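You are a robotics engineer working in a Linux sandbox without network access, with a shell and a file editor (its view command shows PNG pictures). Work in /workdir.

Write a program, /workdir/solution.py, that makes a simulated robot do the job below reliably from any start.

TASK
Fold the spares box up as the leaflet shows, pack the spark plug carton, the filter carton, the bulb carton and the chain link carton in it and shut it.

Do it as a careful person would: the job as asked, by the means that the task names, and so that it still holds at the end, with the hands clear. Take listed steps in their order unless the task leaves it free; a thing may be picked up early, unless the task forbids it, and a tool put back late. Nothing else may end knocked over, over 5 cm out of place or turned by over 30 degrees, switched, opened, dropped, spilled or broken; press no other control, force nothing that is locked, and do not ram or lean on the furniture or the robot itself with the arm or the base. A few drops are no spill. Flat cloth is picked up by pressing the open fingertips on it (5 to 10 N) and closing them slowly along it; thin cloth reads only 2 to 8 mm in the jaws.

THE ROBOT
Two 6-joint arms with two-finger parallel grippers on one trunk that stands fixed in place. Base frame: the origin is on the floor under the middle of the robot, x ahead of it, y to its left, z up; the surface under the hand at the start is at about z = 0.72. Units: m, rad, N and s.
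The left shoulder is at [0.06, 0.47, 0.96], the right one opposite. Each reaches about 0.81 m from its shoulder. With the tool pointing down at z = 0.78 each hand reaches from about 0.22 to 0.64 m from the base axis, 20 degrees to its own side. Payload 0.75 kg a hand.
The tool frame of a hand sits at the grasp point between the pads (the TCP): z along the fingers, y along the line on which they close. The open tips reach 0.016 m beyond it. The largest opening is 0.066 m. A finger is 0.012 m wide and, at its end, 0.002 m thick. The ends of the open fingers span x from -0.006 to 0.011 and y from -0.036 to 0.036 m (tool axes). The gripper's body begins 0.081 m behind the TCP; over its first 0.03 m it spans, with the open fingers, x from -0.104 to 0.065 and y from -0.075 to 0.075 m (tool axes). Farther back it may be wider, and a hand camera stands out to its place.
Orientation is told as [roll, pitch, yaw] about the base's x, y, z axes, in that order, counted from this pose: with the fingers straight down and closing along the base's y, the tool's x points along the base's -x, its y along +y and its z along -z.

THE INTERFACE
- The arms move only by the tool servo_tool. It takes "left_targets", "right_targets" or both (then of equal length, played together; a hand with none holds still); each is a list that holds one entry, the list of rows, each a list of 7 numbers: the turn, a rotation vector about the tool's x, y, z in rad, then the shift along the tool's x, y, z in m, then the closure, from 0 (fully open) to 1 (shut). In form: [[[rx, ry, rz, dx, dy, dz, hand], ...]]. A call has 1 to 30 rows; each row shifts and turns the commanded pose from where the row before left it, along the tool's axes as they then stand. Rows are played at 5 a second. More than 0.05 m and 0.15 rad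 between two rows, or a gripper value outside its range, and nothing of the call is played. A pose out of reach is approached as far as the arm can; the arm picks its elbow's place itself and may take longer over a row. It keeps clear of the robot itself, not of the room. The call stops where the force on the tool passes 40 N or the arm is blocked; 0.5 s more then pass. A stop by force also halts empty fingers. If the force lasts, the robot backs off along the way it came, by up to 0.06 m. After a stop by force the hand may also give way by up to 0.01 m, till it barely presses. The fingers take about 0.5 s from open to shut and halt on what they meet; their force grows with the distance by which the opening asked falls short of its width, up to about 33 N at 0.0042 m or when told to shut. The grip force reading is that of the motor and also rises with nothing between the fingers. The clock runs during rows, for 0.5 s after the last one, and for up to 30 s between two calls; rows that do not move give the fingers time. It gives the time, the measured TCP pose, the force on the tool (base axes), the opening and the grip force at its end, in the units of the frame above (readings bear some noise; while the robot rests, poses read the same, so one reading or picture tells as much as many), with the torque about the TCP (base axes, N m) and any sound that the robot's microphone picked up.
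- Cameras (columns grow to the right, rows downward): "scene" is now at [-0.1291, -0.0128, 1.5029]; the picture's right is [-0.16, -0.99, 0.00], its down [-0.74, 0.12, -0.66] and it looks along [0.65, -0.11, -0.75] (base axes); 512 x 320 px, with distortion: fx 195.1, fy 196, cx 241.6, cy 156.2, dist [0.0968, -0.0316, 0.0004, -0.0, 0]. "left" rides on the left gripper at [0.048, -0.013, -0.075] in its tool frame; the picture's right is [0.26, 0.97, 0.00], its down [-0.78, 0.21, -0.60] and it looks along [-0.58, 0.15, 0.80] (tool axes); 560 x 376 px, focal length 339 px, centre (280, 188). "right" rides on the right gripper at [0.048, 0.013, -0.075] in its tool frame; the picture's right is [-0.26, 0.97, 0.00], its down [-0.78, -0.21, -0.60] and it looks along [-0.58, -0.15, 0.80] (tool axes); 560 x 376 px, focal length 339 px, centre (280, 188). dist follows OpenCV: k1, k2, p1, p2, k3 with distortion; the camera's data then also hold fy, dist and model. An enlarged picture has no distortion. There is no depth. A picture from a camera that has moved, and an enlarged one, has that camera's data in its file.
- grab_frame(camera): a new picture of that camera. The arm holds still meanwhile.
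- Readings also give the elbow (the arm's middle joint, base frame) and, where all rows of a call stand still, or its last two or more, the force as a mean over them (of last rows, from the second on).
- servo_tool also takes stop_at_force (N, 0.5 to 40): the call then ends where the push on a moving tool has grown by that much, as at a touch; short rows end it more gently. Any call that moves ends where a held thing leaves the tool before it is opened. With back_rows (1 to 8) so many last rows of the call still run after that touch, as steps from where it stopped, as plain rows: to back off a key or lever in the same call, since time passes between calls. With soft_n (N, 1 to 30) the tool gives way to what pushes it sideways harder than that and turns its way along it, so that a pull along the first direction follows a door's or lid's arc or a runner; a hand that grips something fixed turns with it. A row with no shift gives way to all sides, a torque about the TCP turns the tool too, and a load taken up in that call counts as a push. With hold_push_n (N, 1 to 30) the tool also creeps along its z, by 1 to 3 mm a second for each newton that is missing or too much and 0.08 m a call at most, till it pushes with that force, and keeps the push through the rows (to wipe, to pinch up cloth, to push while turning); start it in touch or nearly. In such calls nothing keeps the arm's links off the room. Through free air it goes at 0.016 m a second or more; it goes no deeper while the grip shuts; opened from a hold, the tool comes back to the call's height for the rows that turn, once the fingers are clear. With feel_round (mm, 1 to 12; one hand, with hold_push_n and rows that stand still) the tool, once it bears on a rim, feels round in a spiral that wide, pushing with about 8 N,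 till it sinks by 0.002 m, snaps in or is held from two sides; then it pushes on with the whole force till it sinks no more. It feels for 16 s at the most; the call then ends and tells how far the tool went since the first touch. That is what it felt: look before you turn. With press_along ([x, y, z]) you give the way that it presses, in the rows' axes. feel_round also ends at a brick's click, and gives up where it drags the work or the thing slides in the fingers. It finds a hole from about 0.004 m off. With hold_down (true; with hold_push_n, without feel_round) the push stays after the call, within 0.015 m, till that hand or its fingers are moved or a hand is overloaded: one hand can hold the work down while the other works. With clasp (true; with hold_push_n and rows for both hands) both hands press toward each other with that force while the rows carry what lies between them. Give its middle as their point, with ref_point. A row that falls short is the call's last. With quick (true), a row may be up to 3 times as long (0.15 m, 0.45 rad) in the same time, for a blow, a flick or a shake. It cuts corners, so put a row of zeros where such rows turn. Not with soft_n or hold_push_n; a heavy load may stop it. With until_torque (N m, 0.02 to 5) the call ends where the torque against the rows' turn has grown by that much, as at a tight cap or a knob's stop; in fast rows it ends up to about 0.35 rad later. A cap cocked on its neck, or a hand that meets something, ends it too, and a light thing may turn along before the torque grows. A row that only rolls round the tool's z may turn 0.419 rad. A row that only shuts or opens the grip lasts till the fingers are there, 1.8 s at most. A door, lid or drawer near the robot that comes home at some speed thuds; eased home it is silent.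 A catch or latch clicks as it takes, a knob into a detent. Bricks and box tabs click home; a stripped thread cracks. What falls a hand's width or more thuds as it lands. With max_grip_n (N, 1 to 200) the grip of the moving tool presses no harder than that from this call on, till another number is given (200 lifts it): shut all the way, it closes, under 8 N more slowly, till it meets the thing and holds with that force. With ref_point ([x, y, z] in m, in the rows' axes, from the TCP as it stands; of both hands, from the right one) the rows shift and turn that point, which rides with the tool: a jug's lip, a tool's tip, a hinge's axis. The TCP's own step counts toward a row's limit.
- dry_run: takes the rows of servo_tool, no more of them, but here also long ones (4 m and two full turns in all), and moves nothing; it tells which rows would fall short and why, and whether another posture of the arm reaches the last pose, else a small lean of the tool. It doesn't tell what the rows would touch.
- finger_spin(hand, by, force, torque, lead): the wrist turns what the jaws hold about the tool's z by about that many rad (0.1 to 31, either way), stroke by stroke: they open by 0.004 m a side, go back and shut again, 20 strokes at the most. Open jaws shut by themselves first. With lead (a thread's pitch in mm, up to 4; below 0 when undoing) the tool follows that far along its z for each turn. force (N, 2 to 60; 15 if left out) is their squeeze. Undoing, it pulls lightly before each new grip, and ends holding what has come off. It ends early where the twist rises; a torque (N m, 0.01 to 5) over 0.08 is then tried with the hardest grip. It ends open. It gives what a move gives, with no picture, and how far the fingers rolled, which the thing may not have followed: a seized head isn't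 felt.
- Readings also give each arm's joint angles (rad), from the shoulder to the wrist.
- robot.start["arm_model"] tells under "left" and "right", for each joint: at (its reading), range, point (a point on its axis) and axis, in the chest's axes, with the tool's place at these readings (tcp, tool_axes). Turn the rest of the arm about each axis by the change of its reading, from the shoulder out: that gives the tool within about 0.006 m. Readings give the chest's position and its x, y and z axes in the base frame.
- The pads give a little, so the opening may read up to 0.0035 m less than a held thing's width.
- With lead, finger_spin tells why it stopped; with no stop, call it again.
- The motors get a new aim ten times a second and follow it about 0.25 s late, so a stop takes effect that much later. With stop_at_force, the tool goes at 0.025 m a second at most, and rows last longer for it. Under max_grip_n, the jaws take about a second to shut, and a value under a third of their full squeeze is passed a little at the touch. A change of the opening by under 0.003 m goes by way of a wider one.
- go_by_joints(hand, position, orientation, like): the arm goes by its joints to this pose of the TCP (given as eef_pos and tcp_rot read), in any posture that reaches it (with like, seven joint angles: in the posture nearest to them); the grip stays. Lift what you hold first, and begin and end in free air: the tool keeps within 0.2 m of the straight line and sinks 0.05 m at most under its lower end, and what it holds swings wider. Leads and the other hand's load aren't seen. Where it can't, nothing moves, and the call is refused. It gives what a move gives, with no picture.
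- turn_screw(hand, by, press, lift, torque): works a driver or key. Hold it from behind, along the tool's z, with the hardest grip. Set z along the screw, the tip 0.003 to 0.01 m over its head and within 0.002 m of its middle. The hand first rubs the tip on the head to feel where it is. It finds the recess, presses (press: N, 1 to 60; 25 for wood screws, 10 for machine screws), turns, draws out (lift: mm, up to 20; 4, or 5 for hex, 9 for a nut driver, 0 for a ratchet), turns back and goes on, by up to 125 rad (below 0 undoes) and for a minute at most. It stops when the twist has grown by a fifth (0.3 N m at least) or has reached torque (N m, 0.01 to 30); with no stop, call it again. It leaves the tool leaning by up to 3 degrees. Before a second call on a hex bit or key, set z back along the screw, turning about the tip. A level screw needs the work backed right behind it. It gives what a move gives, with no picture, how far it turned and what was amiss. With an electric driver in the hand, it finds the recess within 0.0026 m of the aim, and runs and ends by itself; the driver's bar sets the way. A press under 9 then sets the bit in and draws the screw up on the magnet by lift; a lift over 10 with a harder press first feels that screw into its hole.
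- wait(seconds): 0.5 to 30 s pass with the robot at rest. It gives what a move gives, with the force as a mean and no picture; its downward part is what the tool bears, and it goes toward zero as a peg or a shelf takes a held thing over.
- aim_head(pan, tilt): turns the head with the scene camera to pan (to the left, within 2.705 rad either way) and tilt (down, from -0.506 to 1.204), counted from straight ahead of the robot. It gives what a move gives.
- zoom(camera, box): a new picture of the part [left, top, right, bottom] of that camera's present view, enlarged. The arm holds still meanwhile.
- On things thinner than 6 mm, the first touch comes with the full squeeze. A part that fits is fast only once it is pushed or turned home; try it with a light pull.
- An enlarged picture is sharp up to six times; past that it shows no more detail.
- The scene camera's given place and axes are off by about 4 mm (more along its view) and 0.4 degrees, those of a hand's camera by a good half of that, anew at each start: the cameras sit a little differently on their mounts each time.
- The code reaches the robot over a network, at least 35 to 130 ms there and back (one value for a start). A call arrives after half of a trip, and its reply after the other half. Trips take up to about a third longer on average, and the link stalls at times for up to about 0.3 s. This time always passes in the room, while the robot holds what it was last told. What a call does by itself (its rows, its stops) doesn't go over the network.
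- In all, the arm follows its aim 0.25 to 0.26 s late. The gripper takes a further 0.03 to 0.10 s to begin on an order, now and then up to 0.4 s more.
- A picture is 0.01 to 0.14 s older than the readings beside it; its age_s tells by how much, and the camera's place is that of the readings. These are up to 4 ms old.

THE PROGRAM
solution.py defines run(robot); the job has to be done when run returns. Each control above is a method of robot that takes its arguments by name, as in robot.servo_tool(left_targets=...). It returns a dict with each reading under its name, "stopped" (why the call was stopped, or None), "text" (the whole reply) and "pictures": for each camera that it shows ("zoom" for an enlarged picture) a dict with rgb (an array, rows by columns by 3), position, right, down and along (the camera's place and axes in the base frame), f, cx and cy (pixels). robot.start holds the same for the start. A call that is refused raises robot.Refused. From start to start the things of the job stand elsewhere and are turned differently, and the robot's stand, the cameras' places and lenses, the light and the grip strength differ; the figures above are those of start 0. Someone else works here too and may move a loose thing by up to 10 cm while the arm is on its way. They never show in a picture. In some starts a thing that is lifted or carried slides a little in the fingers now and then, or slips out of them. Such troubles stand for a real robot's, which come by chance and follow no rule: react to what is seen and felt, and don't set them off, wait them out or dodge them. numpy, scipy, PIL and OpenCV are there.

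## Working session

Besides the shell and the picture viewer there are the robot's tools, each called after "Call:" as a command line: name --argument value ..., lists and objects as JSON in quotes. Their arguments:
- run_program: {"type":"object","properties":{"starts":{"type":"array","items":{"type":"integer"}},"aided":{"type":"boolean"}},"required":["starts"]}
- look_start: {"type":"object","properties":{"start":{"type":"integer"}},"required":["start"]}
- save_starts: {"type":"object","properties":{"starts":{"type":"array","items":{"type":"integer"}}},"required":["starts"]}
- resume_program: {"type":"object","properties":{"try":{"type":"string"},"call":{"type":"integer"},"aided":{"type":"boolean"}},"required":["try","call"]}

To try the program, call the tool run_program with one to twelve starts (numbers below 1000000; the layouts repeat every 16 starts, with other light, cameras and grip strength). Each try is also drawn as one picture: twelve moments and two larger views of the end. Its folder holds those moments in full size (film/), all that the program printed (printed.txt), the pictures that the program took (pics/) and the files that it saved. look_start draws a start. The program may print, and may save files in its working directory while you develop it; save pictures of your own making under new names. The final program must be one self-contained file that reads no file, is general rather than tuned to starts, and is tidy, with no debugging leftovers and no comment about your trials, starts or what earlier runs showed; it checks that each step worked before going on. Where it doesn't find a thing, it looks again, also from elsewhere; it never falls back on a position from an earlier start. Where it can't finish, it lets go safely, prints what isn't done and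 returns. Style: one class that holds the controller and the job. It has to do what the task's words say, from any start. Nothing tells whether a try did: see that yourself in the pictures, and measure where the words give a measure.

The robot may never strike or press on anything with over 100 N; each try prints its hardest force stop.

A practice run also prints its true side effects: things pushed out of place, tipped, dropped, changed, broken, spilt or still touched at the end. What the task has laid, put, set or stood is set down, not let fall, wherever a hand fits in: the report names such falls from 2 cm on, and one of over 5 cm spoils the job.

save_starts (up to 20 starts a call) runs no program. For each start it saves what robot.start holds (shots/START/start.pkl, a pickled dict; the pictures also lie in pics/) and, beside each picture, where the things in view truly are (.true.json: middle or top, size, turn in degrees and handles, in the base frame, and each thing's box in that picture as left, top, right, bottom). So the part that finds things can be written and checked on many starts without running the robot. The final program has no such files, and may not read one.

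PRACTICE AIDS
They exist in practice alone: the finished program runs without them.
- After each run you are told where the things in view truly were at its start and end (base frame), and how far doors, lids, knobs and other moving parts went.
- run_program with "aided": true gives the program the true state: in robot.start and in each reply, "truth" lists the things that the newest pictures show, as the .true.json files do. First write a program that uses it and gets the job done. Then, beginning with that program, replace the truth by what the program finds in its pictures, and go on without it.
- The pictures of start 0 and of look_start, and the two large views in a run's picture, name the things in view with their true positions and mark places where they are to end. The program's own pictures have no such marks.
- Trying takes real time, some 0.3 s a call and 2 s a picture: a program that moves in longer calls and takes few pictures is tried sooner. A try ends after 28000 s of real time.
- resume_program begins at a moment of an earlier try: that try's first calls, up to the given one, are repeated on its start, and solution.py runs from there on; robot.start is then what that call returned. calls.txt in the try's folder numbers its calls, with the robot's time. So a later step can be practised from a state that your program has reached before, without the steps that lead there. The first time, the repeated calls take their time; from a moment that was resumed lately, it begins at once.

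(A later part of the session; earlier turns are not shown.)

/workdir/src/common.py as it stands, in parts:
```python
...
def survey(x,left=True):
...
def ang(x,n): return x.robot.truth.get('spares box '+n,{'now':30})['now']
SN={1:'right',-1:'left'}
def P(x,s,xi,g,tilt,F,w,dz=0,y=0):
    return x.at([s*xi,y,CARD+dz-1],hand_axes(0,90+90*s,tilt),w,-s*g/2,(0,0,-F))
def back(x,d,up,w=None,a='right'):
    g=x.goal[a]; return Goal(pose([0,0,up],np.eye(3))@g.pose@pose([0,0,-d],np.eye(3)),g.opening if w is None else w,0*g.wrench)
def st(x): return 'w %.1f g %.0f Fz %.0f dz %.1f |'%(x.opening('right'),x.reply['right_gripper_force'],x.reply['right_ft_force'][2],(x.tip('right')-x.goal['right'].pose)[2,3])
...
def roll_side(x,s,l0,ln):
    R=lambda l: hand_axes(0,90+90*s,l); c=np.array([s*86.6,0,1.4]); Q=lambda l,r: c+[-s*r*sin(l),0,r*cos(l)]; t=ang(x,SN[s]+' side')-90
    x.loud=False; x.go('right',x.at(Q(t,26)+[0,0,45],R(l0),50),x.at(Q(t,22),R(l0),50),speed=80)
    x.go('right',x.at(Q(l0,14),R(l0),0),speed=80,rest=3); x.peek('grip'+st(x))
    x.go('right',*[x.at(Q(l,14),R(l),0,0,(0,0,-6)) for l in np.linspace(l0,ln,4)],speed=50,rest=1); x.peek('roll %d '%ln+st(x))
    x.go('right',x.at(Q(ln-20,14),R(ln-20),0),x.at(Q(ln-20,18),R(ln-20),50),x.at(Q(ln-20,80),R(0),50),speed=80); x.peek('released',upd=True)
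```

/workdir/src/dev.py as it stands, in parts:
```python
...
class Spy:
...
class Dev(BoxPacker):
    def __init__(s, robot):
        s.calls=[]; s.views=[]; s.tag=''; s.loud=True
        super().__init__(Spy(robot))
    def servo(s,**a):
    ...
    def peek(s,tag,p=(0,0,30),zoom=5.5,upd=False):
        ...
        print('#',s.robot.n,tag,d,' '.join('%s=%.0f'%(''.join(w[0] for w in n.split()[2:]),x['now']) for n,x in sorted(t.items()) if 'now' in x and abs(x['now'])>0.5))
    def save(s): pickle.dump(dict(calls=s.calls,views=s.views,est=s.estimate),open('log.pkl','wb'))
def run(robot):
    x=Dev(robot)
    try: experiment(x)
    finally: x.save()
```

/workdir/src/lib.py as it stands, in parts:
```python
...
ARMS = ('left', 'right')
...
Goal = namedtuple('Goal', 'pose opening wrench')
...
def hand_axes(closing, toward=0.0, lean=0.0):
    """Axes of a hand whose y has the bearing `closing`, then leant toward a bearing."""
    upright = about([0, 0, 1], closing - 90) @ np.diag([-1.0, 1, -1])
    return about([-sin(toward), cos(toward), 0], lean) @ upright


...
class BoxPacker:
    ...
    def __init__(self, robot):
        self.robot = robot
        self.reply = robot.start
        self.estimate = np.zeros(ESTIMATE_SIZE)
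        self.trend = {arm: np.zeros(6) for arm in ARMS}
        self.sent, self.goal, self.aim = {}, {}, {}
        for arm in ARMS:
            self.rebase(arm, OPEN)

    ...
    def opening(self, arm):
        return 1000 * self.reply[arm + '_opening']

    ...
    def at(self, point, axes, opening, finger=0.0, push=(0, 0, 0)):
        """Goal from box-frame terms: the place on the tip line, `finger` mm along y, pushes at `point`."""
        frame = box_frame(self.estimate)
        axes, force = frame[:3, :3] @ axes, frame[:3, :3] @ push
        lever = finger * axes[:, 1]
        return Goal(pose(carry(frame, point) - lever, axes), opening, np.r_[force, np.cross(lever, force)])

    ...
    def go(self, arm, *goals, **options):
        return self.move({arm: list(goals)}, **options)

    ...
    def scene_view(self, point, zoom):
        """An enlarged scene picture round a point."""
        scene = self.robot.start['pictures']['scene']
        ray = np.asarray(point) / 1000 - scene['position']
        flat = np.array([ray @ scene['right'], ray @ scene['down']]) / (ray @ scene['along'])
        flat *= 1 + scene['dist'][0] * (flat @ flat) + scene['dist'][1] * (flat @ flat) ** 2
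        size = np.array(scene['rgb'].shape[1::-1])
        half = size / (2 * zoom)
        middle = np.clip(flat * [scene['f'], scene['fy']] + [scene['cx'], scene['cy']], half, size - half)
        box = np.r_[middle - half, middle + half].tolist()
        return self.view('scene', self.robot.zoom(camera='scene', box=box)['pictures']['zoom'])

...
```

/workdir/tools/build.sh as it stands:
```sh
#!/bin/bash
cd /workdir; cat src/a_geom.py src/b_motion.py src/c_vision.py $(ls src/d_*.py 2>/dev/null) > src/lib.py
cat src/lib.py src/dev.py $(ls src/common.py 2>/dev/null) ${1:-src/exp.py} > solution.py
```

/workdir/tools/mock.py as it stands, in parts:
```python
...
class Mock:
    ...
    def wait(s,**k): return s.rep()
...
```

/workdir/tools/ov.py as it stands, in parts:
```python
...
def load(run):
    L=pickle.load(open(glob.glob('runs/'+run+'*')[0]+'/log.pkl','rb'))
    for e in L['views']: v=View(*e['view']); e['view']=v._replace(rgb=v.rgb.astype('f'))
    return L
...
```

View /workdir/tmp/m.png

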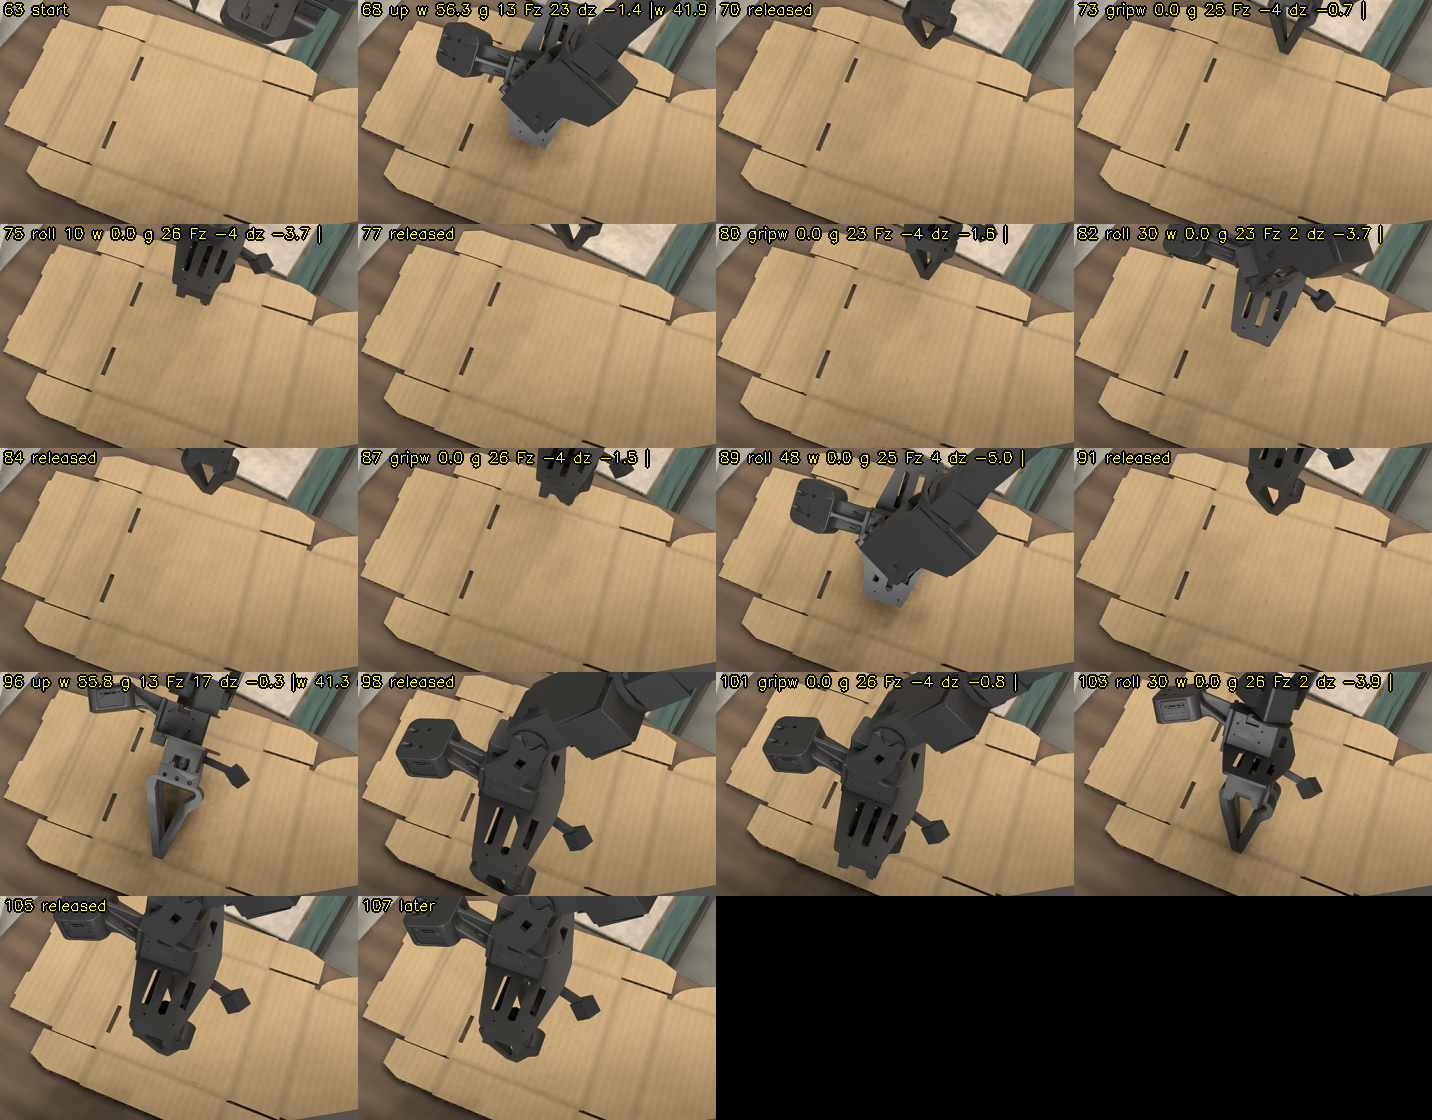

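```bash
cd /workdir
python3 - <<'EOF'
s=open('src/dev.py').read()
s=s.replace("s.calls=[]; s.views=[];","s.calls=[]; s.views=[]; s.marks={};")
s=s.replace("    def save(s): pickle.dump(dict(","""        s.mark()
    def mark(s):
        d={k:v for k,v in vars(s).items() if k not in('robot','reply','calls','views','marks')}; d['goal']={k:tuple(g) for k,g in s.goal.items()}
        s.marks[s.robot.n]=pickle.dumps((d,s.robot.truth,s.robot.n))
    def restore(s,b):
        d,s.robot.truth,s.robot.n=pickle.loads(b); d['goal']={k:Goal(*g) for k,g in d['goal'].items()}; vars(s).update(d)
    def save(s): pickle.dump(dict(marks=s.marks,""")
s=s.replace("    try: experiment(x)","    if STATE: x.restore(__import__('base64').b64decode(STATE))\n    try: experiment(x)")
s=s.replace("super().__init__(Spy(robot))","spy=Spy(robot)\n        if STATE: spy.start=dict(spy.start,pictures={'scene':{'rgb':np.zeros((1,1))}})\n        super().__init__(spy)")
open('src/dev.py','w').write(s)
s=open('src/b_motion.py').read()
s=s.replace("        self.estimate = np.zeros","        self.scene = dict(robot.start['pictures']['scene'])\n        self.scene['size'] = np.array(self.scene.pop('rgb').shape[1::-1])\n        self.estimate = np.zeros")
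open('src/b_motion.py','w').write(s)
s=open('src/c_vision.py').read()
s=s.replace("        scene = self.robot.start['pictures']['scene']\n","        scene, size = self.scene, self.scene['size']\n").replace("        size = np.array(scene['rgb'].shape[1::-1])\n","")
open('src/c_vision.py','w').write(s)
s=open('tools/mock.py').read()
s=s.replace("    try:\n        with","""    if g['STATE']:
        d=pickle.loads(__import__('base64').b64decode(g['STATE'])); m.T=dict(d[0]['sent']); m.qs={a:[d[0]['aim'][a]] for a in ARMS}; m.truth=list(d[1].values())
    try:
        with""")
open('tools/mock.py','w').write(s)
EOF
cat > tools/resume.py <<'EOF'
import sys,glob,pickle,base64
S=None
if sys.argv[1]!='none':
    M=pickle.load(open(glob.glob('runs/'+sys.argv[1]+'*')[0]+'/log.pkl','rb'))['marks']; S=base64.b64encode(M[int(sys.argv[2])]).decode()
open('src/state.py','w').write('STATE=%r\n'%S)
EOF
python3 tools/resume.py none; sed -i 's#cat src/lib.py src/dev.py#cat src/lib.py src/state.py src/dev.py#' tools/build.sh
cat > src/exp.py <<'EOF'
def slit(x,s,F,t0,Gp,y=86):
    x.loud=False; O=lambda xo,z,F: x.at([s*xo,y,z],hand_axes(0,90+90*s,-8),60,s*30,(0,0,-F))
    x.go('right',O(144,30,0),O(144,15,0))
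    x.go('right',O(144,0,0),O(144,0,5),O(131,0,5),P(x,s,74,60,t0,10,60,0,y),P(x,s,74,60,t0,F,60,0,y),speed=50)
    x.go('right',P(x,s,89,43,t0,F,34,0,y),rest=3,max_grip_n=Gp); return st(x)
def experiment(x):
    survey(x,False); x.loud=False; x.peek('start'); y=86
    for F,t0,Gp in ((20,-2,200),(12,-2,200),(20,-.5,200),(20,-3.5,200),(20,-2,25)):
      for s in (-1,1):
        a=slit(x,s,F,t0,Gp); x.go('right',P(x,s,89,43,6,F,34,0,y),speed=30); x.peek('s%d F%d t%.1f G%d '%(s,F,t0,Gp)+a+st(x),upd=True)
        x.go('right',back(x,0,0,48),back(x,0,25,48))
    for s in (-1,1):
        for k in range(3):
            a=slit(x,s,20,-2+k,200); x.go('right',P(x,s,89,43,20,20,34,0,y),speed=30); x.peek(a+st(x),upd=True)
            if x.opening('right')>37: break
            x.go('right',back(x,0,25))
        x.go('right',P(x,s,89,43,53,14,34,1,y),speed=45); x.peek('up '+st(x))
        x.go('right',P(x,s,89,60,53,0,60,2,y),P(x,s,85,66,50,0,66,30,y),P(x,s,85,66,0,0,66,70,y),speed=80); x.peek('released',upd=True)
        if ang(x,SN[s]+' side')<25 and x.reply['text']: continue
        if s<0: roll_side(x,s,-20,10); roll_side(x,s,-10,22)
        else: roll_side(x,s,0,20)
    x.robot.wait(seconds=25); x.peek('later')
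EOF
tools/build.sh; python3 tools/mock.py 8 | tail -4;python3 tools/mock.py 2 | tail -4
```

```text
t 185.9 []
left [-0.25, -0.24, 1.26, 0.0, 1.4, -0.25] [0.68, 0.39, 1.98, 0.0, 1.52, 0.68]
right [-0.38, -0.26, 1.49, -1.74, 0.33, -2.1] [1.0, 0.78, 2.46, 0.75, 1.57, 1.4]
t 186.5 []
left [-0.95, -0.24, 1.08, 0.0, 1.4, -0.95] [-0.25, 0.5, 1.98, 0.0, 1.59, -0.25]
right [-0.38, -0.28, 1.57, -1.01, 0.39, -1.36] [1.04, 0.67, 2.37, 1.39, 1.47, 1.77]
```

Call:
run_program --starts '[2]' --aided true

```text
start 2: the program ran to its end; ended at 203 s after 121 calls; force stops 0; side effects: none; picture: runs/022_start2/film.png
truly, at the start (base frame, m): spares box middle [0.372, -0.27, 0.721], turned 114.0 degrees; spark plug carton middle [0.615, 0.132, 0.731], turned -135.0 degrees; spares box inside top [0.371, -0.271, 0.723], turned 114.0 degrees; filter carton middle [0.5, 0.016, 0.731], turned 162.0 degrees; bulb carton middle [0.543, 0.187, 0.73], turned 108.0 degrees; chain link carton middle [0.42, 0.072, 0.729], turned 44.0 degrees; spares box right side middle [0.327, -0.169, 0.721], turned to 0.0 degrees (shut 90.0, open 0.0); spares box right front ear middle [0.416, -0.13, 0.721], turned to -0.0 degrees (shut 90.0, open 0.0); spares box front wall middle [0.46, -0.232, 0.721], turned to -0.0 degrees (shut 90.0, open 0.0); spares box wall top middle [0.485, -0.221, 0.721], turned to -0.0 degrees (shut 90.0, open 0.0); spares box right back ear middle [0.24, -0.208, 0.721], turned to 0.0 degrees (shut 90.0, open 0.0); spares box back wall middle [0.284, -0.309, 0.721], turned to -0.0 degrees (shut 90.0, open 0.0); spares box inner wall middle [0.509, -0.21, 0.721], turned to -0.0 degrees (shut 90.0, open 0.0); spares box left side middle [0.417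, -0.372, 0.721], turned to 0.0 degrees (shut 90.0, open 0.0); spares box left front ear middle [0.506, -0.332, 0.721], turned to -0.0 degrees (shut 90.0, open 0.0); spares box left back ear middle [0.33, -0.41, 0.721], turned to 0.0 degrees (shut 90.0, open 0.0)
truly, at the end (base frame, m): spares box middle [0.369, -0.259, 0.722], turned 112.0 degrees; spark plug carton middle [0.615, 0.132, 0.731], turned -135.0 degrees; filter carton middle [0.5, 0.016, 0.731], turned 162.0 degrees; bulb carton middle [0.543, 0.187, 0.73], turned 108.0 degrees; chain link carton middle [0.42, 0.072, 0.729], turned 44.0 degrees; spares box right back ear middle [0.239, -0.193, 0.722], turned to 0.1 degrees (shut 90.0, open 0.0); spares box right side middle [0.327, -0.157, 0.722], turned to 0.2 degrees (shut 90.0, open 0.0); spares box back wall middle [0.28, -0.296, 0.721], turned to 0.0 degrees (shut 90.0, open 0.0); spares box right front ear middle [0.417, -0.12, 0.722], turned to 0.0 degrees (shut 90.0, open 0.0); spares box lid middle [0.196, -0.33, 0.721], turned to -0.0 degrees (shut 90.0, open 0.0); spares box front wall middle [0.458, -0.223, 0.722], turned to -0.0 degrees (shut 90.0, open 0.0); spares box wall top middle [0.483, -0.213, 0.722], turned to 0.0 degrees (shut 90.0, open 0.0); spares box left back ear middle [0.323, -0.398, 0.722], turned to 0.0 degrees (shut 90.0, open 0.0); spares box inner wall middle [0.508, -0.203, 0.721], turned to 0.0 degrees (shut 90.0, open 0.0); spares box left side middle [0.411, -0.362, 0.722], turned to 0.0 degrees (shut 90.0, open 0.0); spares box left lid wing middle [0.232, -0.424, 0.722], turned to 0.2 degrees (shut 90.0, open 0.0)
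truly, parts that move: spares box right side turns from 90 (shut) to 0 (open) degrees: 0 at the start, -0.4 to 7 on the way, 0.2 at the end; spares box right front ear turns from 90 (shut) to 0 (open) degrees: -0 at the start, -0 to -0 on the way, 0 at the end; spares box front wall turns from 90 (shut) to 0 (open) degrees: -0 at the start, -0.1 to -0 on the way, -0 at the end; spares box wall top turns from 90 (shut) to 0 (open) degrees: -0 at the start, -0 to -0 on the way, 0 at the end; spares box right back ear turns from 90 (shut) to 0 (open) degrees: 0 at the start, -0.4 to 1.2 on the way, 0.1 at the end; spares box back wall turns from 90 (shut) to 0 (open) degrees: -0 at the start, -0 to 0.1 on the way, 0 at the end; spares box inner wall turns from 90 (shut) to 0 (open) degrees: -0 at the start, -0 to -0 on the way, 0 at the end; spares box left side turns from 90 (shut) to 0 (open) degrees: 0 at the start, -0.4 to 6.5 on the way, 0 at the end
place [ 363.5 -268.3  114. ] [0.1, 0.24, 0.2, 0.38, 0.23, 0.18]
# 15 start moved [0. 0. 0.] tilt 0 
# 20 s-1 F20 t-2.0 G200 w 41.1 g 32 Fz 14 dz 0.3 |w 41.3 g 33 Fz 3 dz -0.5 | moved [-0.4 -0.9 -1. ] tilt 0 ls=6
# 26 s1 F20 t-2.0 G200 w 41.1 g 32 Fz 15 dz 0.7 |w 41.3 g 33 Fz -1 dz -0.2 | moved [-1.8  0.8  0. ] tilt 0 rs=7
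# 32 s-1 F12 t-2.0 G200 w 33.7 g 0 Fz 2 dz 1.7 |w 33.7 g 0 Fz -4 dz 1.1 | moved [ 8.5 -0.4 -1. ] tilt 0 
# 38 s1 F12 t-2.0 G200 w 47.4 g 0 Fz 3 dz 18.5 |w 34.3 g 0 Fz -4 dz 20.8 | moved [ 5.  -0.9  0. ] tilt 0 
# 44 s-1 F20 t-0.5 G200 w 33.8 g 0 Fz 2 dz 40.2 |w 33.8 g 0 Fz -1 dz 41.4 | moved [0. 0. 0.] tilt 0 
# 50 s1 F20 t-0.5 G200 w 46.7 g 0 Fz 2 dz 27.4 |w 33.7 g 0 Fz -4 dz 28.0 | moved [0. 0. 0.] tilt 0 
# 56 s-1 F20 t-3.5 G200 w 34.3 g 0 Fz -1 dz 73.4 |w 34.3 g 0 Fz 1 dz 77.2 | moved [0. 0. 0.] tilt 0 
# 62 s1 F20 t-3.5 G200 w 33.7 g 0 Fz 2 dz 30.7 |w 33.7 g 0 Fz -3 dz 32.2 | moved [0. 0. 0.] tilt 0 
# 68 s-1 F20 t-2.0 G25 w 34.3 g 0 Fz -2 dz 79.0 |w 34.3 g 0 Fz 1 dz 82.1 | moved [0. 0. 0.] tilt 0 
# 74 s1 F20 t-2.0 G25 w 34.3 g 0 Fz 2 dz 30.6 |w 34.3 g 0 Fz -4 dz 31.3 | moved [0. 0. 0.] tilt 0 
# 80 w 34.0 g 0 Fz 0 dz 79.0 |w 34.0 g 0 Fz 2 dz 76.0 | moved [0. 0. 0.] tilt 0 
# 86 w 33.7 g 0 Fz 0 dz 80.2 |w 33.7 g 0 Fz 2 dz 75.9 | moved [0. 0. 0.] tilt 0 
# 92 w 34.2 g 0 Fz 1 dz 81.7 |w 34.2 g 0 Fz 2 dz 76.7 | moved [0. 0. 0.] tilt 0 
# 95 up w 34.2 g 0 Fz 2 dz 70.5 | moved [0. 0. 0.] tilt 0 
# 97 released moved [0. 0. 0.] tilt 0 
# 102 w 33.7 g 0 Fz 2 dz 31.9 |w 33.7 g 0 Fz -3 dz 29.1 | moved [0. 0. 0.] tilt 0 
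# 108 w 33.8 g 0 Fz 1 dz 32.1 |w 33.8 g 0 Fz -3 dz 30.3 | moved [0. 0. 0.] tilt 0 
# 114 w 34.5 g 0 Fz 1 dz 30.9 |w 34.5 g 0 Fz -3 dz 29.5 | moved [0. 0. 0.] tilt 0 
# 117 up w 34.5 g 0 Fz 2 dz 32.7 | moved [0. 0. 0.] tilt 0 
# 119 released moved [0. 0. 0.] tilt 0 
# 121 later moved [0. 0. 0.] tilt 0
```

```bash
cd /workdir; ls; wc -l src/* tools/*
```

```text
old
pics
runs
shots
solution.py
src
start0
tmp
tools
  255 src/a_geom.py
  120 src/b_motion.py
  150 src/c_vision.py
   42 src/common.py
   55 src/dev.py
   22 src/exp.py
   62 src/kin.py
  525 src/lib.py
    1 src/state.py
    3 tools/build.sh
   81 tools/cal1.py
   34 tools/cal2.py
   14 tools/geom.py
   26 tools/ident.py
    4 tools/last.sh
   19 tools/maps.py
   48 tools/mock.py
   15 tools/mont.py
   16 tools/ortho.py
   19 tools/ov.py
   29 tools/rect.py
   22 tools/rectg.py
    5 tools/resume.py
   14 tools/show.py
   12 tools/starts.py
   13 tools/t_find.py
 1606 total
```

```bash
cd /workdir; cat src/a_geom.py src/b_motion.py
```

```text
"""Fold the spares box, pack the four cartons in it and shut it.

Lengths are in mm, forces in N. Joint angles are in rad, all other angles in degrees.
The box frame lies on the bench under the middle of the box's floor: y runs toward the lid.
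"""
from collections import namedtuple

import cv2
import numpy as np
from scipy.spatial.transform import Rotation

ARMS = ('left', 'right')
BENCH_Z = 720.0
CARD = 2.8
OPEN = 66.0

SHOULDER = {'left': np.array([60.0, 470, 960]), 'right': np.array([60.0, -470, 960])}
UPPER_ARM, UPPER_ARM_SKEW, FOREARM, HAND = 305.85, 0.19595, 300.0, 199.7
TIP = np.array([2.5, 0, 16])
LIMITS = np.array([[-3.05, -1.81, 0.25, -3.05, -1.83, -3.05], [3.05, 1.22, 3.1, 3.05, 2.19, 3.05]])
DEAD_BAND = np.array([3.1, 10.6, 6.8, 1.0, 2.0, 5.9]) / 1000
STIFFNESS = np.array([70, 440, 380, 60, 60, 20]) * 1000.0

Goal = namedtuple('Goal', 'pose opening wrench')
View = namedtuple('View', 'camera rgb f centre joints place')
Panel = namedtuple('Panel', 'parent hinge outward outline')


def sin(degrees):
    return np.sin(np.radians(degrees))


def cos(degrees):
    return np.cos(np.radians(degrees))


def bearing(v):
    return np.degrees(np.arctan2(v[1], v[0]))


def unit(v):
    v = np.asarray(v, float)
    return v / np.linalg.norm(v, axis=-1, keepdims=True)


def turn(vector):
    """Rotation matrix of a rotation vector in rad."""
    return cv2.Rodrigues(np.asarray(vector, float))[0]


def turn_y(angle):
    return turn([0, angle, 0])


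def turn_z(angle):
    return turn([0, 0, angle])


def about(axis, degrees):
    return turn(unit(axis) * np.radians(degrees))


def pose(position, axes):
    result = np.eye(4)
    result[:3, :3], result[:3, 3] = axes, position
    return result


def carry(frame, points):
    return np.asarray(points, float) @ frame[:3, :3].T + frame[:3, 3]


def step_between(a, b):
    """Rotation vector and shift, in the axes of pose a, that lead to pose b."""
    step = np.linalg.inv(a) @ b
    return Rotation.from_matrix(step[:3, :3]).as_rotvec(), step[:3, 3]


def hand_axes(closing, toward=0.0, lean=0.0):
    """Axes of a hand whose y has the bearing `closing`, then leant toward a bearing."""
    upright = about([0, 0, 1], closing - 90) @ np.diag([-1.0, 1, -1])
    return about([-sin(toward), cos(toward), 0], lean) @ upright


def arm_chain(arm, q):
    """A point on and the axis of each joint, and the pose of the point between the fingertips."""
    waist = turn_z(q[0])
    elbow = SHOULDER[arm] + (waist @ turn_y(q[1] + UPPER_ARM_SKEW))[:, 2] * UPPER_ARM
    forearm = waist @ turn_y(q[1] + q[2]) @ turn_z(q[3])
    wrist = elbow + forearm[:, 2] * FOREARM
    hand = forearm @ turn_y(q[4]) @ turn_z(q[5])
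    points = np.array([SHOULDER[arm], SHOULDER[arm], elbow, wrist, wrist, wrist])
    axes = np.array([waist[:, 2], waist[:, 1], waist[:, 1], forearm[:, 2], forearm[:, 1], hand[:, 2]])
    return points, axes, pose(wrist + hand @ (TIP + [0, 0, HAND]), hand)


def tip_pose(arm, q):
    return arm_chain(arm, q)[2]


def tcp_pose(arm, q):
    return tip_pose(arm, q) @ pose(-TIP, np.eye(3))


def jacobian(arm, q):
    points, axes, tip = arm_chain(arm, q)
    return np.vstack([np.cross(axes, tip[:3, 3] - points).T, axes.T])


def sag(arm, q):
    """How far the arm's own weight pulls each joint from its command."""
    points, axes, tip = arm_chain(arm, q)
    hand = tip[:3, :3] @ [-17, 0, 100]
    forearm = hand + 2.26 * (points[3] - points[2])
    levers = np.array([hand, forearm + 2.81 * (points[2] - points[1]), forearm, hand, hand, hand])
    return (axes * np.cross(levers, [0, 0, -1])).sum(1) * [0, 1.6, 1.6, 16, 5.9, 0] / 1e5


def solve_arm(arm, tip, roll=0.0):
    """Joint angles for a fingertip pose with the forearm rolled near `roll`; None if out of reach."""
    wrist = carry(tip, -TIP - [0, 0, HAND]) - SHOULDER[arm]
    straightness = (wrist @ wrist - UPPER_ARM ** 2 - FOREARM ** 2) / (2 * UPPER_ARM * FOREARM)
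    if abs(straightness) > 1:
        return None
    bend = np.arccos(straightness)
    waist = np.arctan2(wrist[1], wrist[0])
    shoulder = (np.arctan2(np.hypot(wrist[0], wrist[1]), wrist[2]) - UPPER_ARM_SKEW
                - np.arctan2(FOREARM * np.sin(bend), UPPER_ARM + FOREARM * straightness))
    elbow = bend + UPPER_ARM_SKEW
    rest = (turn_z(waist) @ turn_y(shoulder + elbow)).T @ tip[:3, :3]
    postures = [np.array([waist, shoulder, elbow, np.arctan2(s * rest[1, 2], s * rest[0, 2]),
                          s * np.arccos(np.clip(rest[2, 2], -1, 1)),
                          np.arctan2(s * rest[2, 1], -s * rest[2, 0])]) for s in (1, -1)]
    q = min(postures, key=lambda q: abs(q[3] - roll))
    return q if ((q >= LIMITS[0]) & (q <= LIMITS[1])).all() else None


def box_panels():
    """The blank's panels; each outline begins and ends on the panel's hinge."""
    def across(half):
        return half + [(-x, y) for x, y in reversed(half)]

    slot = [(29.5, -67.4), (29.5, -63.4), (65.5, -63.4), (65.5, -67.4)]
    table = {
        'floor': (None, (0, 1), across([(86.6, -71.6), (86.6, 71.6)])),
        'front': ('floor', (0, -1), across([(87.6, -71.6), (87.6, -119.6)])),
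        'rim': ('front', (0, -1), across([(83.6, -119.6), (83.6, -126.5)])),
        'inner': ('rim', (0, -1), across([(83.7, -126.5), (80.7, -172.7), (64, -172.7), (63.5, -175.7),
                                          (31.5, -175.7), (31, -172.7)])),
        'back': ('floor', (0, 1), across([(86.5, 71.6), (86.5, 119.6)])),
        'lid': ('back', (0, 1), across([(82.3, 119.6), (82.3, 252.5)])),
        'tuck': ('lid', (0, 1), across([(76.7, 252.5), (65.7, 291.2)]))}
    for s in (1, -1):
        halves = {
            'side': ('floor', (s, 0), [(86.6, -68.4), (134.2, -68.4), (134.2, 68.4), (86.6, 68.4)]),
            'front ear': (('side', s), (0, -1), [(89.3, -68.4), (89.3, -128.6), (122.3, -128.6),
                                                 (132.3, -109), (132.3, -68.4)]),
            'back ear': (('side', s), (0, 1), [(89.3, 68.4), (89.3, 123), (122.2, 123), (132.3, 103.2),
                                               (132.3, 68.4)]),
            'wing': ('lid', (s, 0), [(82.3, 125), (91, 127), (98.7, 132.4), (107.3, 142.5), (121.7, 168.3),
                                     (121.7, 229.9), (82.3, 244.7)])}
        for name, (parent, outward, outline) in halves.items():
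            table[name, s] = (parent, outward, [(s * x, y) for x, y in outline])
    panels = {}
    for name, (parent, outward, outline) in table.items():
        outline = np.array([(x, y, CARD / 2) for x, y in outline])
        panels[name] = Panel(parent, outline[0], np.array([*outward, 0.0]), outline)
    return panels, [np.array([(s * x, y, CARD / 2) for x, y in slot]) for s in (1, -1)]


PANELS, SLOTS = box_panels()
NAMES = list(PANELS)

# Layout of the estimate: the box's x, y and yaw, its hinges, the joints' offsets, the cameras' mounts.
PLACE = slice(0, 3)
HINGE = {name: 2 + k for k, name in enumerate(NAMES) if k}
OFFSETS = {'left': slice(17, 23), 'right': slice(23, 29)}
MOUNT = {'left': slice(29, 35), 'right': slice(35, 41), 'scene': slice(41, 47)}
ESTIMATE_SIZE = 47


def box_frame(estimate):
    x, y, yaw = estimate[PLACE]
    return pose([x, y, BENCH_Z], turn_z(np.radians(yaw)))


def panel_frames(estimate):
    """For each panel, the frame that carries it from the flat blank to where it is."""
    frames = {'floor': box_frame(estimate)}
    for name, index in HINGE.items():
        panel = PANELS[name]
        fold = turn(np.array([panel.outward[1], -panel.outward[0], 0]) * np.radians(estimate[index]))
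        frames[name] = frames[panel.parent] @ pose(panel.hinge - fold @ panel.hinge, fold)
    return np.array(list(frames.values()))


def within(outline, points):
    """Which points lie, seen along z, inside an outline."""
    a, b = outline[:, None, :2], np.roll(outline, 1, 0)[:, None, :2]
    x, y = points[:, 0], points[:, 1]
    spans = (a[..., 1] > y) != (b[..., 1] > y)
    share = (y - a[..., 1]) / np.where(spans, b[..., 1] - a[..., 1], 1)
    return (spans & (x < a[..., 0] + share * (b[..., 0] - a[..., 0]))).sum(0) % 2 == 1


def edge_marks():
    """Points along the panels' edges: owner, place, outward normal, and the panel beyond (-1: none)."""
    marks = []
    loops = [(k, panel.outline) for k, panel in enumerate(PANELS.values())] + [(0, slot) for slot in SLOTS]
    for number, (owner, outline) in enumerate(loops):
        hole = number >= len(PANELS)
        for a, b in zip(outline, np.roll(outline, 1, 0)):
            length = np.linalg.norm(b - a)
            normal = np.cross(unit(b - a), [0, 0, 1])
            if within(outline, np.array([(a + b) / 2 + 0.3 * normal]))[0] != hole:
                normal = -normal
            for along in np.linspace(3, length - 3, int(length / 4.5)) if length > 9 else []:
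                point = a + along * unit(b - a)
                beyond = [k for k, panel in enumerate(PANELS.values())
                          if not hole and within(panel.outline, np.array([point + 0.5 * normal]))[0]]
                marks.append((owner, point, normal, beyond[0] if beyond else -1))
    return [np.array(column) for column in zip(*marks)]


MARK_OWNER, MARK_POINT, MARK_NORMAL, MARK_BEYOND = edge_marks()


def camera_pose(view, estimate):
    mount = estimate[MOUNT[view.camera]]
    error = pose(mount[3:], turn(mount[:3]))
    if view.camera == 'scene':
        return view.place @ error
    return tcp_pose(view.camera, view.joints[view.camera] + estimate[OFFSETS[view.camera]]) @ view.place @ error


def project(view, camera, points):
    local = (points - camera[:3, 3]) @ camera[:3, :3]
    return view.centre + view.f * local[..., :2] / np.maximum(local[..., 2:], 1.0)


def sample(image, pixels):
    """Colours at a 2D array of pixel places; NaN outside the picture."""
    pixels = pixels.astype(np.float32)
    return cv2.remap(image, pixels[..., 0], pixels[..., 1], cv2.INTER_LINEAR,
                     borderMode=cv2.BORDER_CONSTANT, borderValue=(np.nan,) * 4)


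def on_panels(frames, owners, points):
    return np.einsum('nij,nj->ni', frames[owners, :3, :3], points) + frames[owners, :3, 3]


class Trouble(Exception):
    """A step could not be done."""


class BoxPacker:
    """Controls both arms and does the job."""

    def __init__(self, robot):
        self.robot = robot
        self.reply = robot.start
        self.scene = dict(robot.start['pictures']['scene'])
        self.scene['size'] = np.array(self.scene.pop('rgb').shape[1::-1])
        self.estimate = np.zeros(ESTIMATE_SIZE)
        self.trend = {arm: np.zeros(6) for arm in ARMS}
        self.sent, self.goal, self.aim = {}, {}, {}
        for arm in ARMS:
            self.rebase(arm, OPEN)

    # ---- Arms ----

    def read_joints(self, arm):
        mirror = -1 if arm == 'left' else 1
        return np.array(self.reply[arm + '_joint angles'])[[0, 1, 3, 4, 5, 6]] * [mirror, 1, 1, mirror, 1, mirror]

    def read_tcp(self, arm):
        axes = Rotation.from_euler('xyz', self.reply[arm + '_tcp_rot']).as_matrix() @ hand_axes(90)
        return pose(1000 * np.array(self.reply[arm + '_eef_pos']), axes)

    def joints(self, arm):
        return self.read_joints(arm) + self.estimate[OFFSETS[arm]]

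    def tip(self, arm):
        return tip_pose(arm, self.joints(arm))

    def opening(self, arm):
        return 1000 * self.reply[arm + '_opening']

    def rebase(self, arm, opening):
        """Go on from the measured pose, as the robot does after a stop."""
        self.sent[arm] = self.read_tcp(arm)
        self.aim[arm] = self.joints(arm)
        self.goal[arm] = Goal(self.tip(arm), opening, np.zeros(6))

    def swing(self, arm, tip):
        """Go to a pose in free air by joints."""
        tcp = tip @ pose(-TIP, np.eye(3))
        angles = Rotation.from_matrix(tcp[:3, :3] @ hand_axes(90)).as_euler('xyz')
        self.reply = self.robot.go_by_joints(hand=arm, position=(tcp[:3, 3] / 1000).tolist(),
                                             orientation=angles.tolist())
        self.rebase(arm, self.goal[arm].opening)
        self.sent[arm] = tcp

    def at(self, point, axes, opening, finger=0.0, push=(0, 0, 0)):
        """Goal from box-frame terms: the place on the tip line, `finger` mm along y, pushes at `point`."""
        frame = box_frame(self.estimate)
        axes, force = frame[:3, :3] @ axes, frame[:3, :3] @ push
        lever = finger * axes[:, 1]
        return Goal(pose(carry(frame, point) - lever, axes), opening, np.r_[force, np.cross(lever, force)])

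    def spaced(self, paths, speed):
        """The goals of each row along the arms' paths, which keep step with each other."""
        rows = {arm: [self.goal[arm]] for arm in paths}
        for k in range(max(map(len, paths.values()))):
            legs = {arm: (rows[arm][-1], path[min(k, len(path) - 1)]) for arm, path in paths.items()}
            count = 1.0
            for a, b in legs.values():
                rotation, shift = step_between(a.pose, b.pose)
                count = max(count, np.linalg.norm(shift) / (speed / 5), abs(b.opening - a.opening) / 25,
                            np.linalg.norm(rotation) / min(0.11, speed / 500),
                            np.linalg.norm(b.wrench[:3] - a.wrench[:3]) / 6)
            for arm, (a, b) in legs.items():
                rotation, shift = step_between(a.pose, b.pose)
                for s in np.linspace(0, 1, int(np.ceil(count - 1e-6)) + 1)[1:]:
                    rows[arm].append(Goal(a.pose @ pose(s * shift, turn(s * rotation)),
                                          a.opening + s * (b.opening - a.opening),
                                          a.wrench + s * (b.wrench - a.wrench)))
        return {arm: goals[1:] for arm, goals in rows.items()}

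    def postures(self, arm, goals):
        result = [self.aim[arm]]
        for goal in goals:
            q = solve_arm(arm, goal.pose, result[-1][3])
            if q is None or np.abs(q - result[-1]).max() > 1.0:
                raise Trouble(f'the {arm} arm cannot reach {np.round(goal.pose[:3, 3])}')
            result.append(q)
        return result[1:]

    def command(self, arm, goal, q):
        """The step to send for a goal, led by what friction, sag and the wanted push take from it."""
        give = jacobian(arm, q).T / STIFFNESS[:, None]
        change = q - self.aim[arm] + 0.1 * give @ (goal.wrench - self.goal[arm].wrench)
        self.trend[arm] = np.clip(self.trend[arm] + change / 0.002, -1, 1)
        lead = DEAD_BAND * self.trend[arm] + give @ goal.wrench - sag(arm, q)
        before, self.sent[arm] = self.sent[arm], tcp_pose(arm, q - self.estimate[OFFSETS[arm]] + lead)
        self.goal[arm], self.aim[arm] = goal, q
        return step_between(before, self.sent[arm])

    def move(self, paths, speed=150.0, rest=0, **options):
        """Run arms along lists of goals; False if the robot stopped it."""
        goals = {arm: path + path[-1:] * rest for arm, path in self.spaced(paths, speed).items()}
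        postures = {arm: self.postures(arm, goals[arm]) for arm in goals}
        rows = {arm: [] for arm in goals}
        for k in range(max(map(len, goals.values()))):
            steps = {arm: self.command(arm, goals[arm][k], postures[arm][k]) for arm in goals}
            parts = 1 + int(max(max(np.linalg.norm(rotation) / 0.148, np.linalg.norm(shift) / 49)
                                for rotation, shift in steps.values()))
            for arm, (rotation, shift) in steps.items():
                closure = np.clip(1 - goals[arm][k].opening / OPEN, 0, 1)
                rows[arm] += [np.r_[rotation / parts, shift @ turn(rotation * n / parts) / (1000 * parts),
                                    closure].tolist() for n in range(parts)]
        for first in range(0, max(map(len, rows.values())), 30):
            self.servo(**{arm + '_targets': [rows[arm][first:first + 30]] for arm in rows}, **options)
            if self.reply['stopped']:
                for arm in rows:
                    self.rebase(arm, self.goal[arm].opening)
                return False
        return True

    def servo(self, **arguments):
        self.reply = self.robot.servo_tool(**arguments)

    def go(self, arm, *goals, **options):
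        return self.move({arm: list(goals)}, **options)
```

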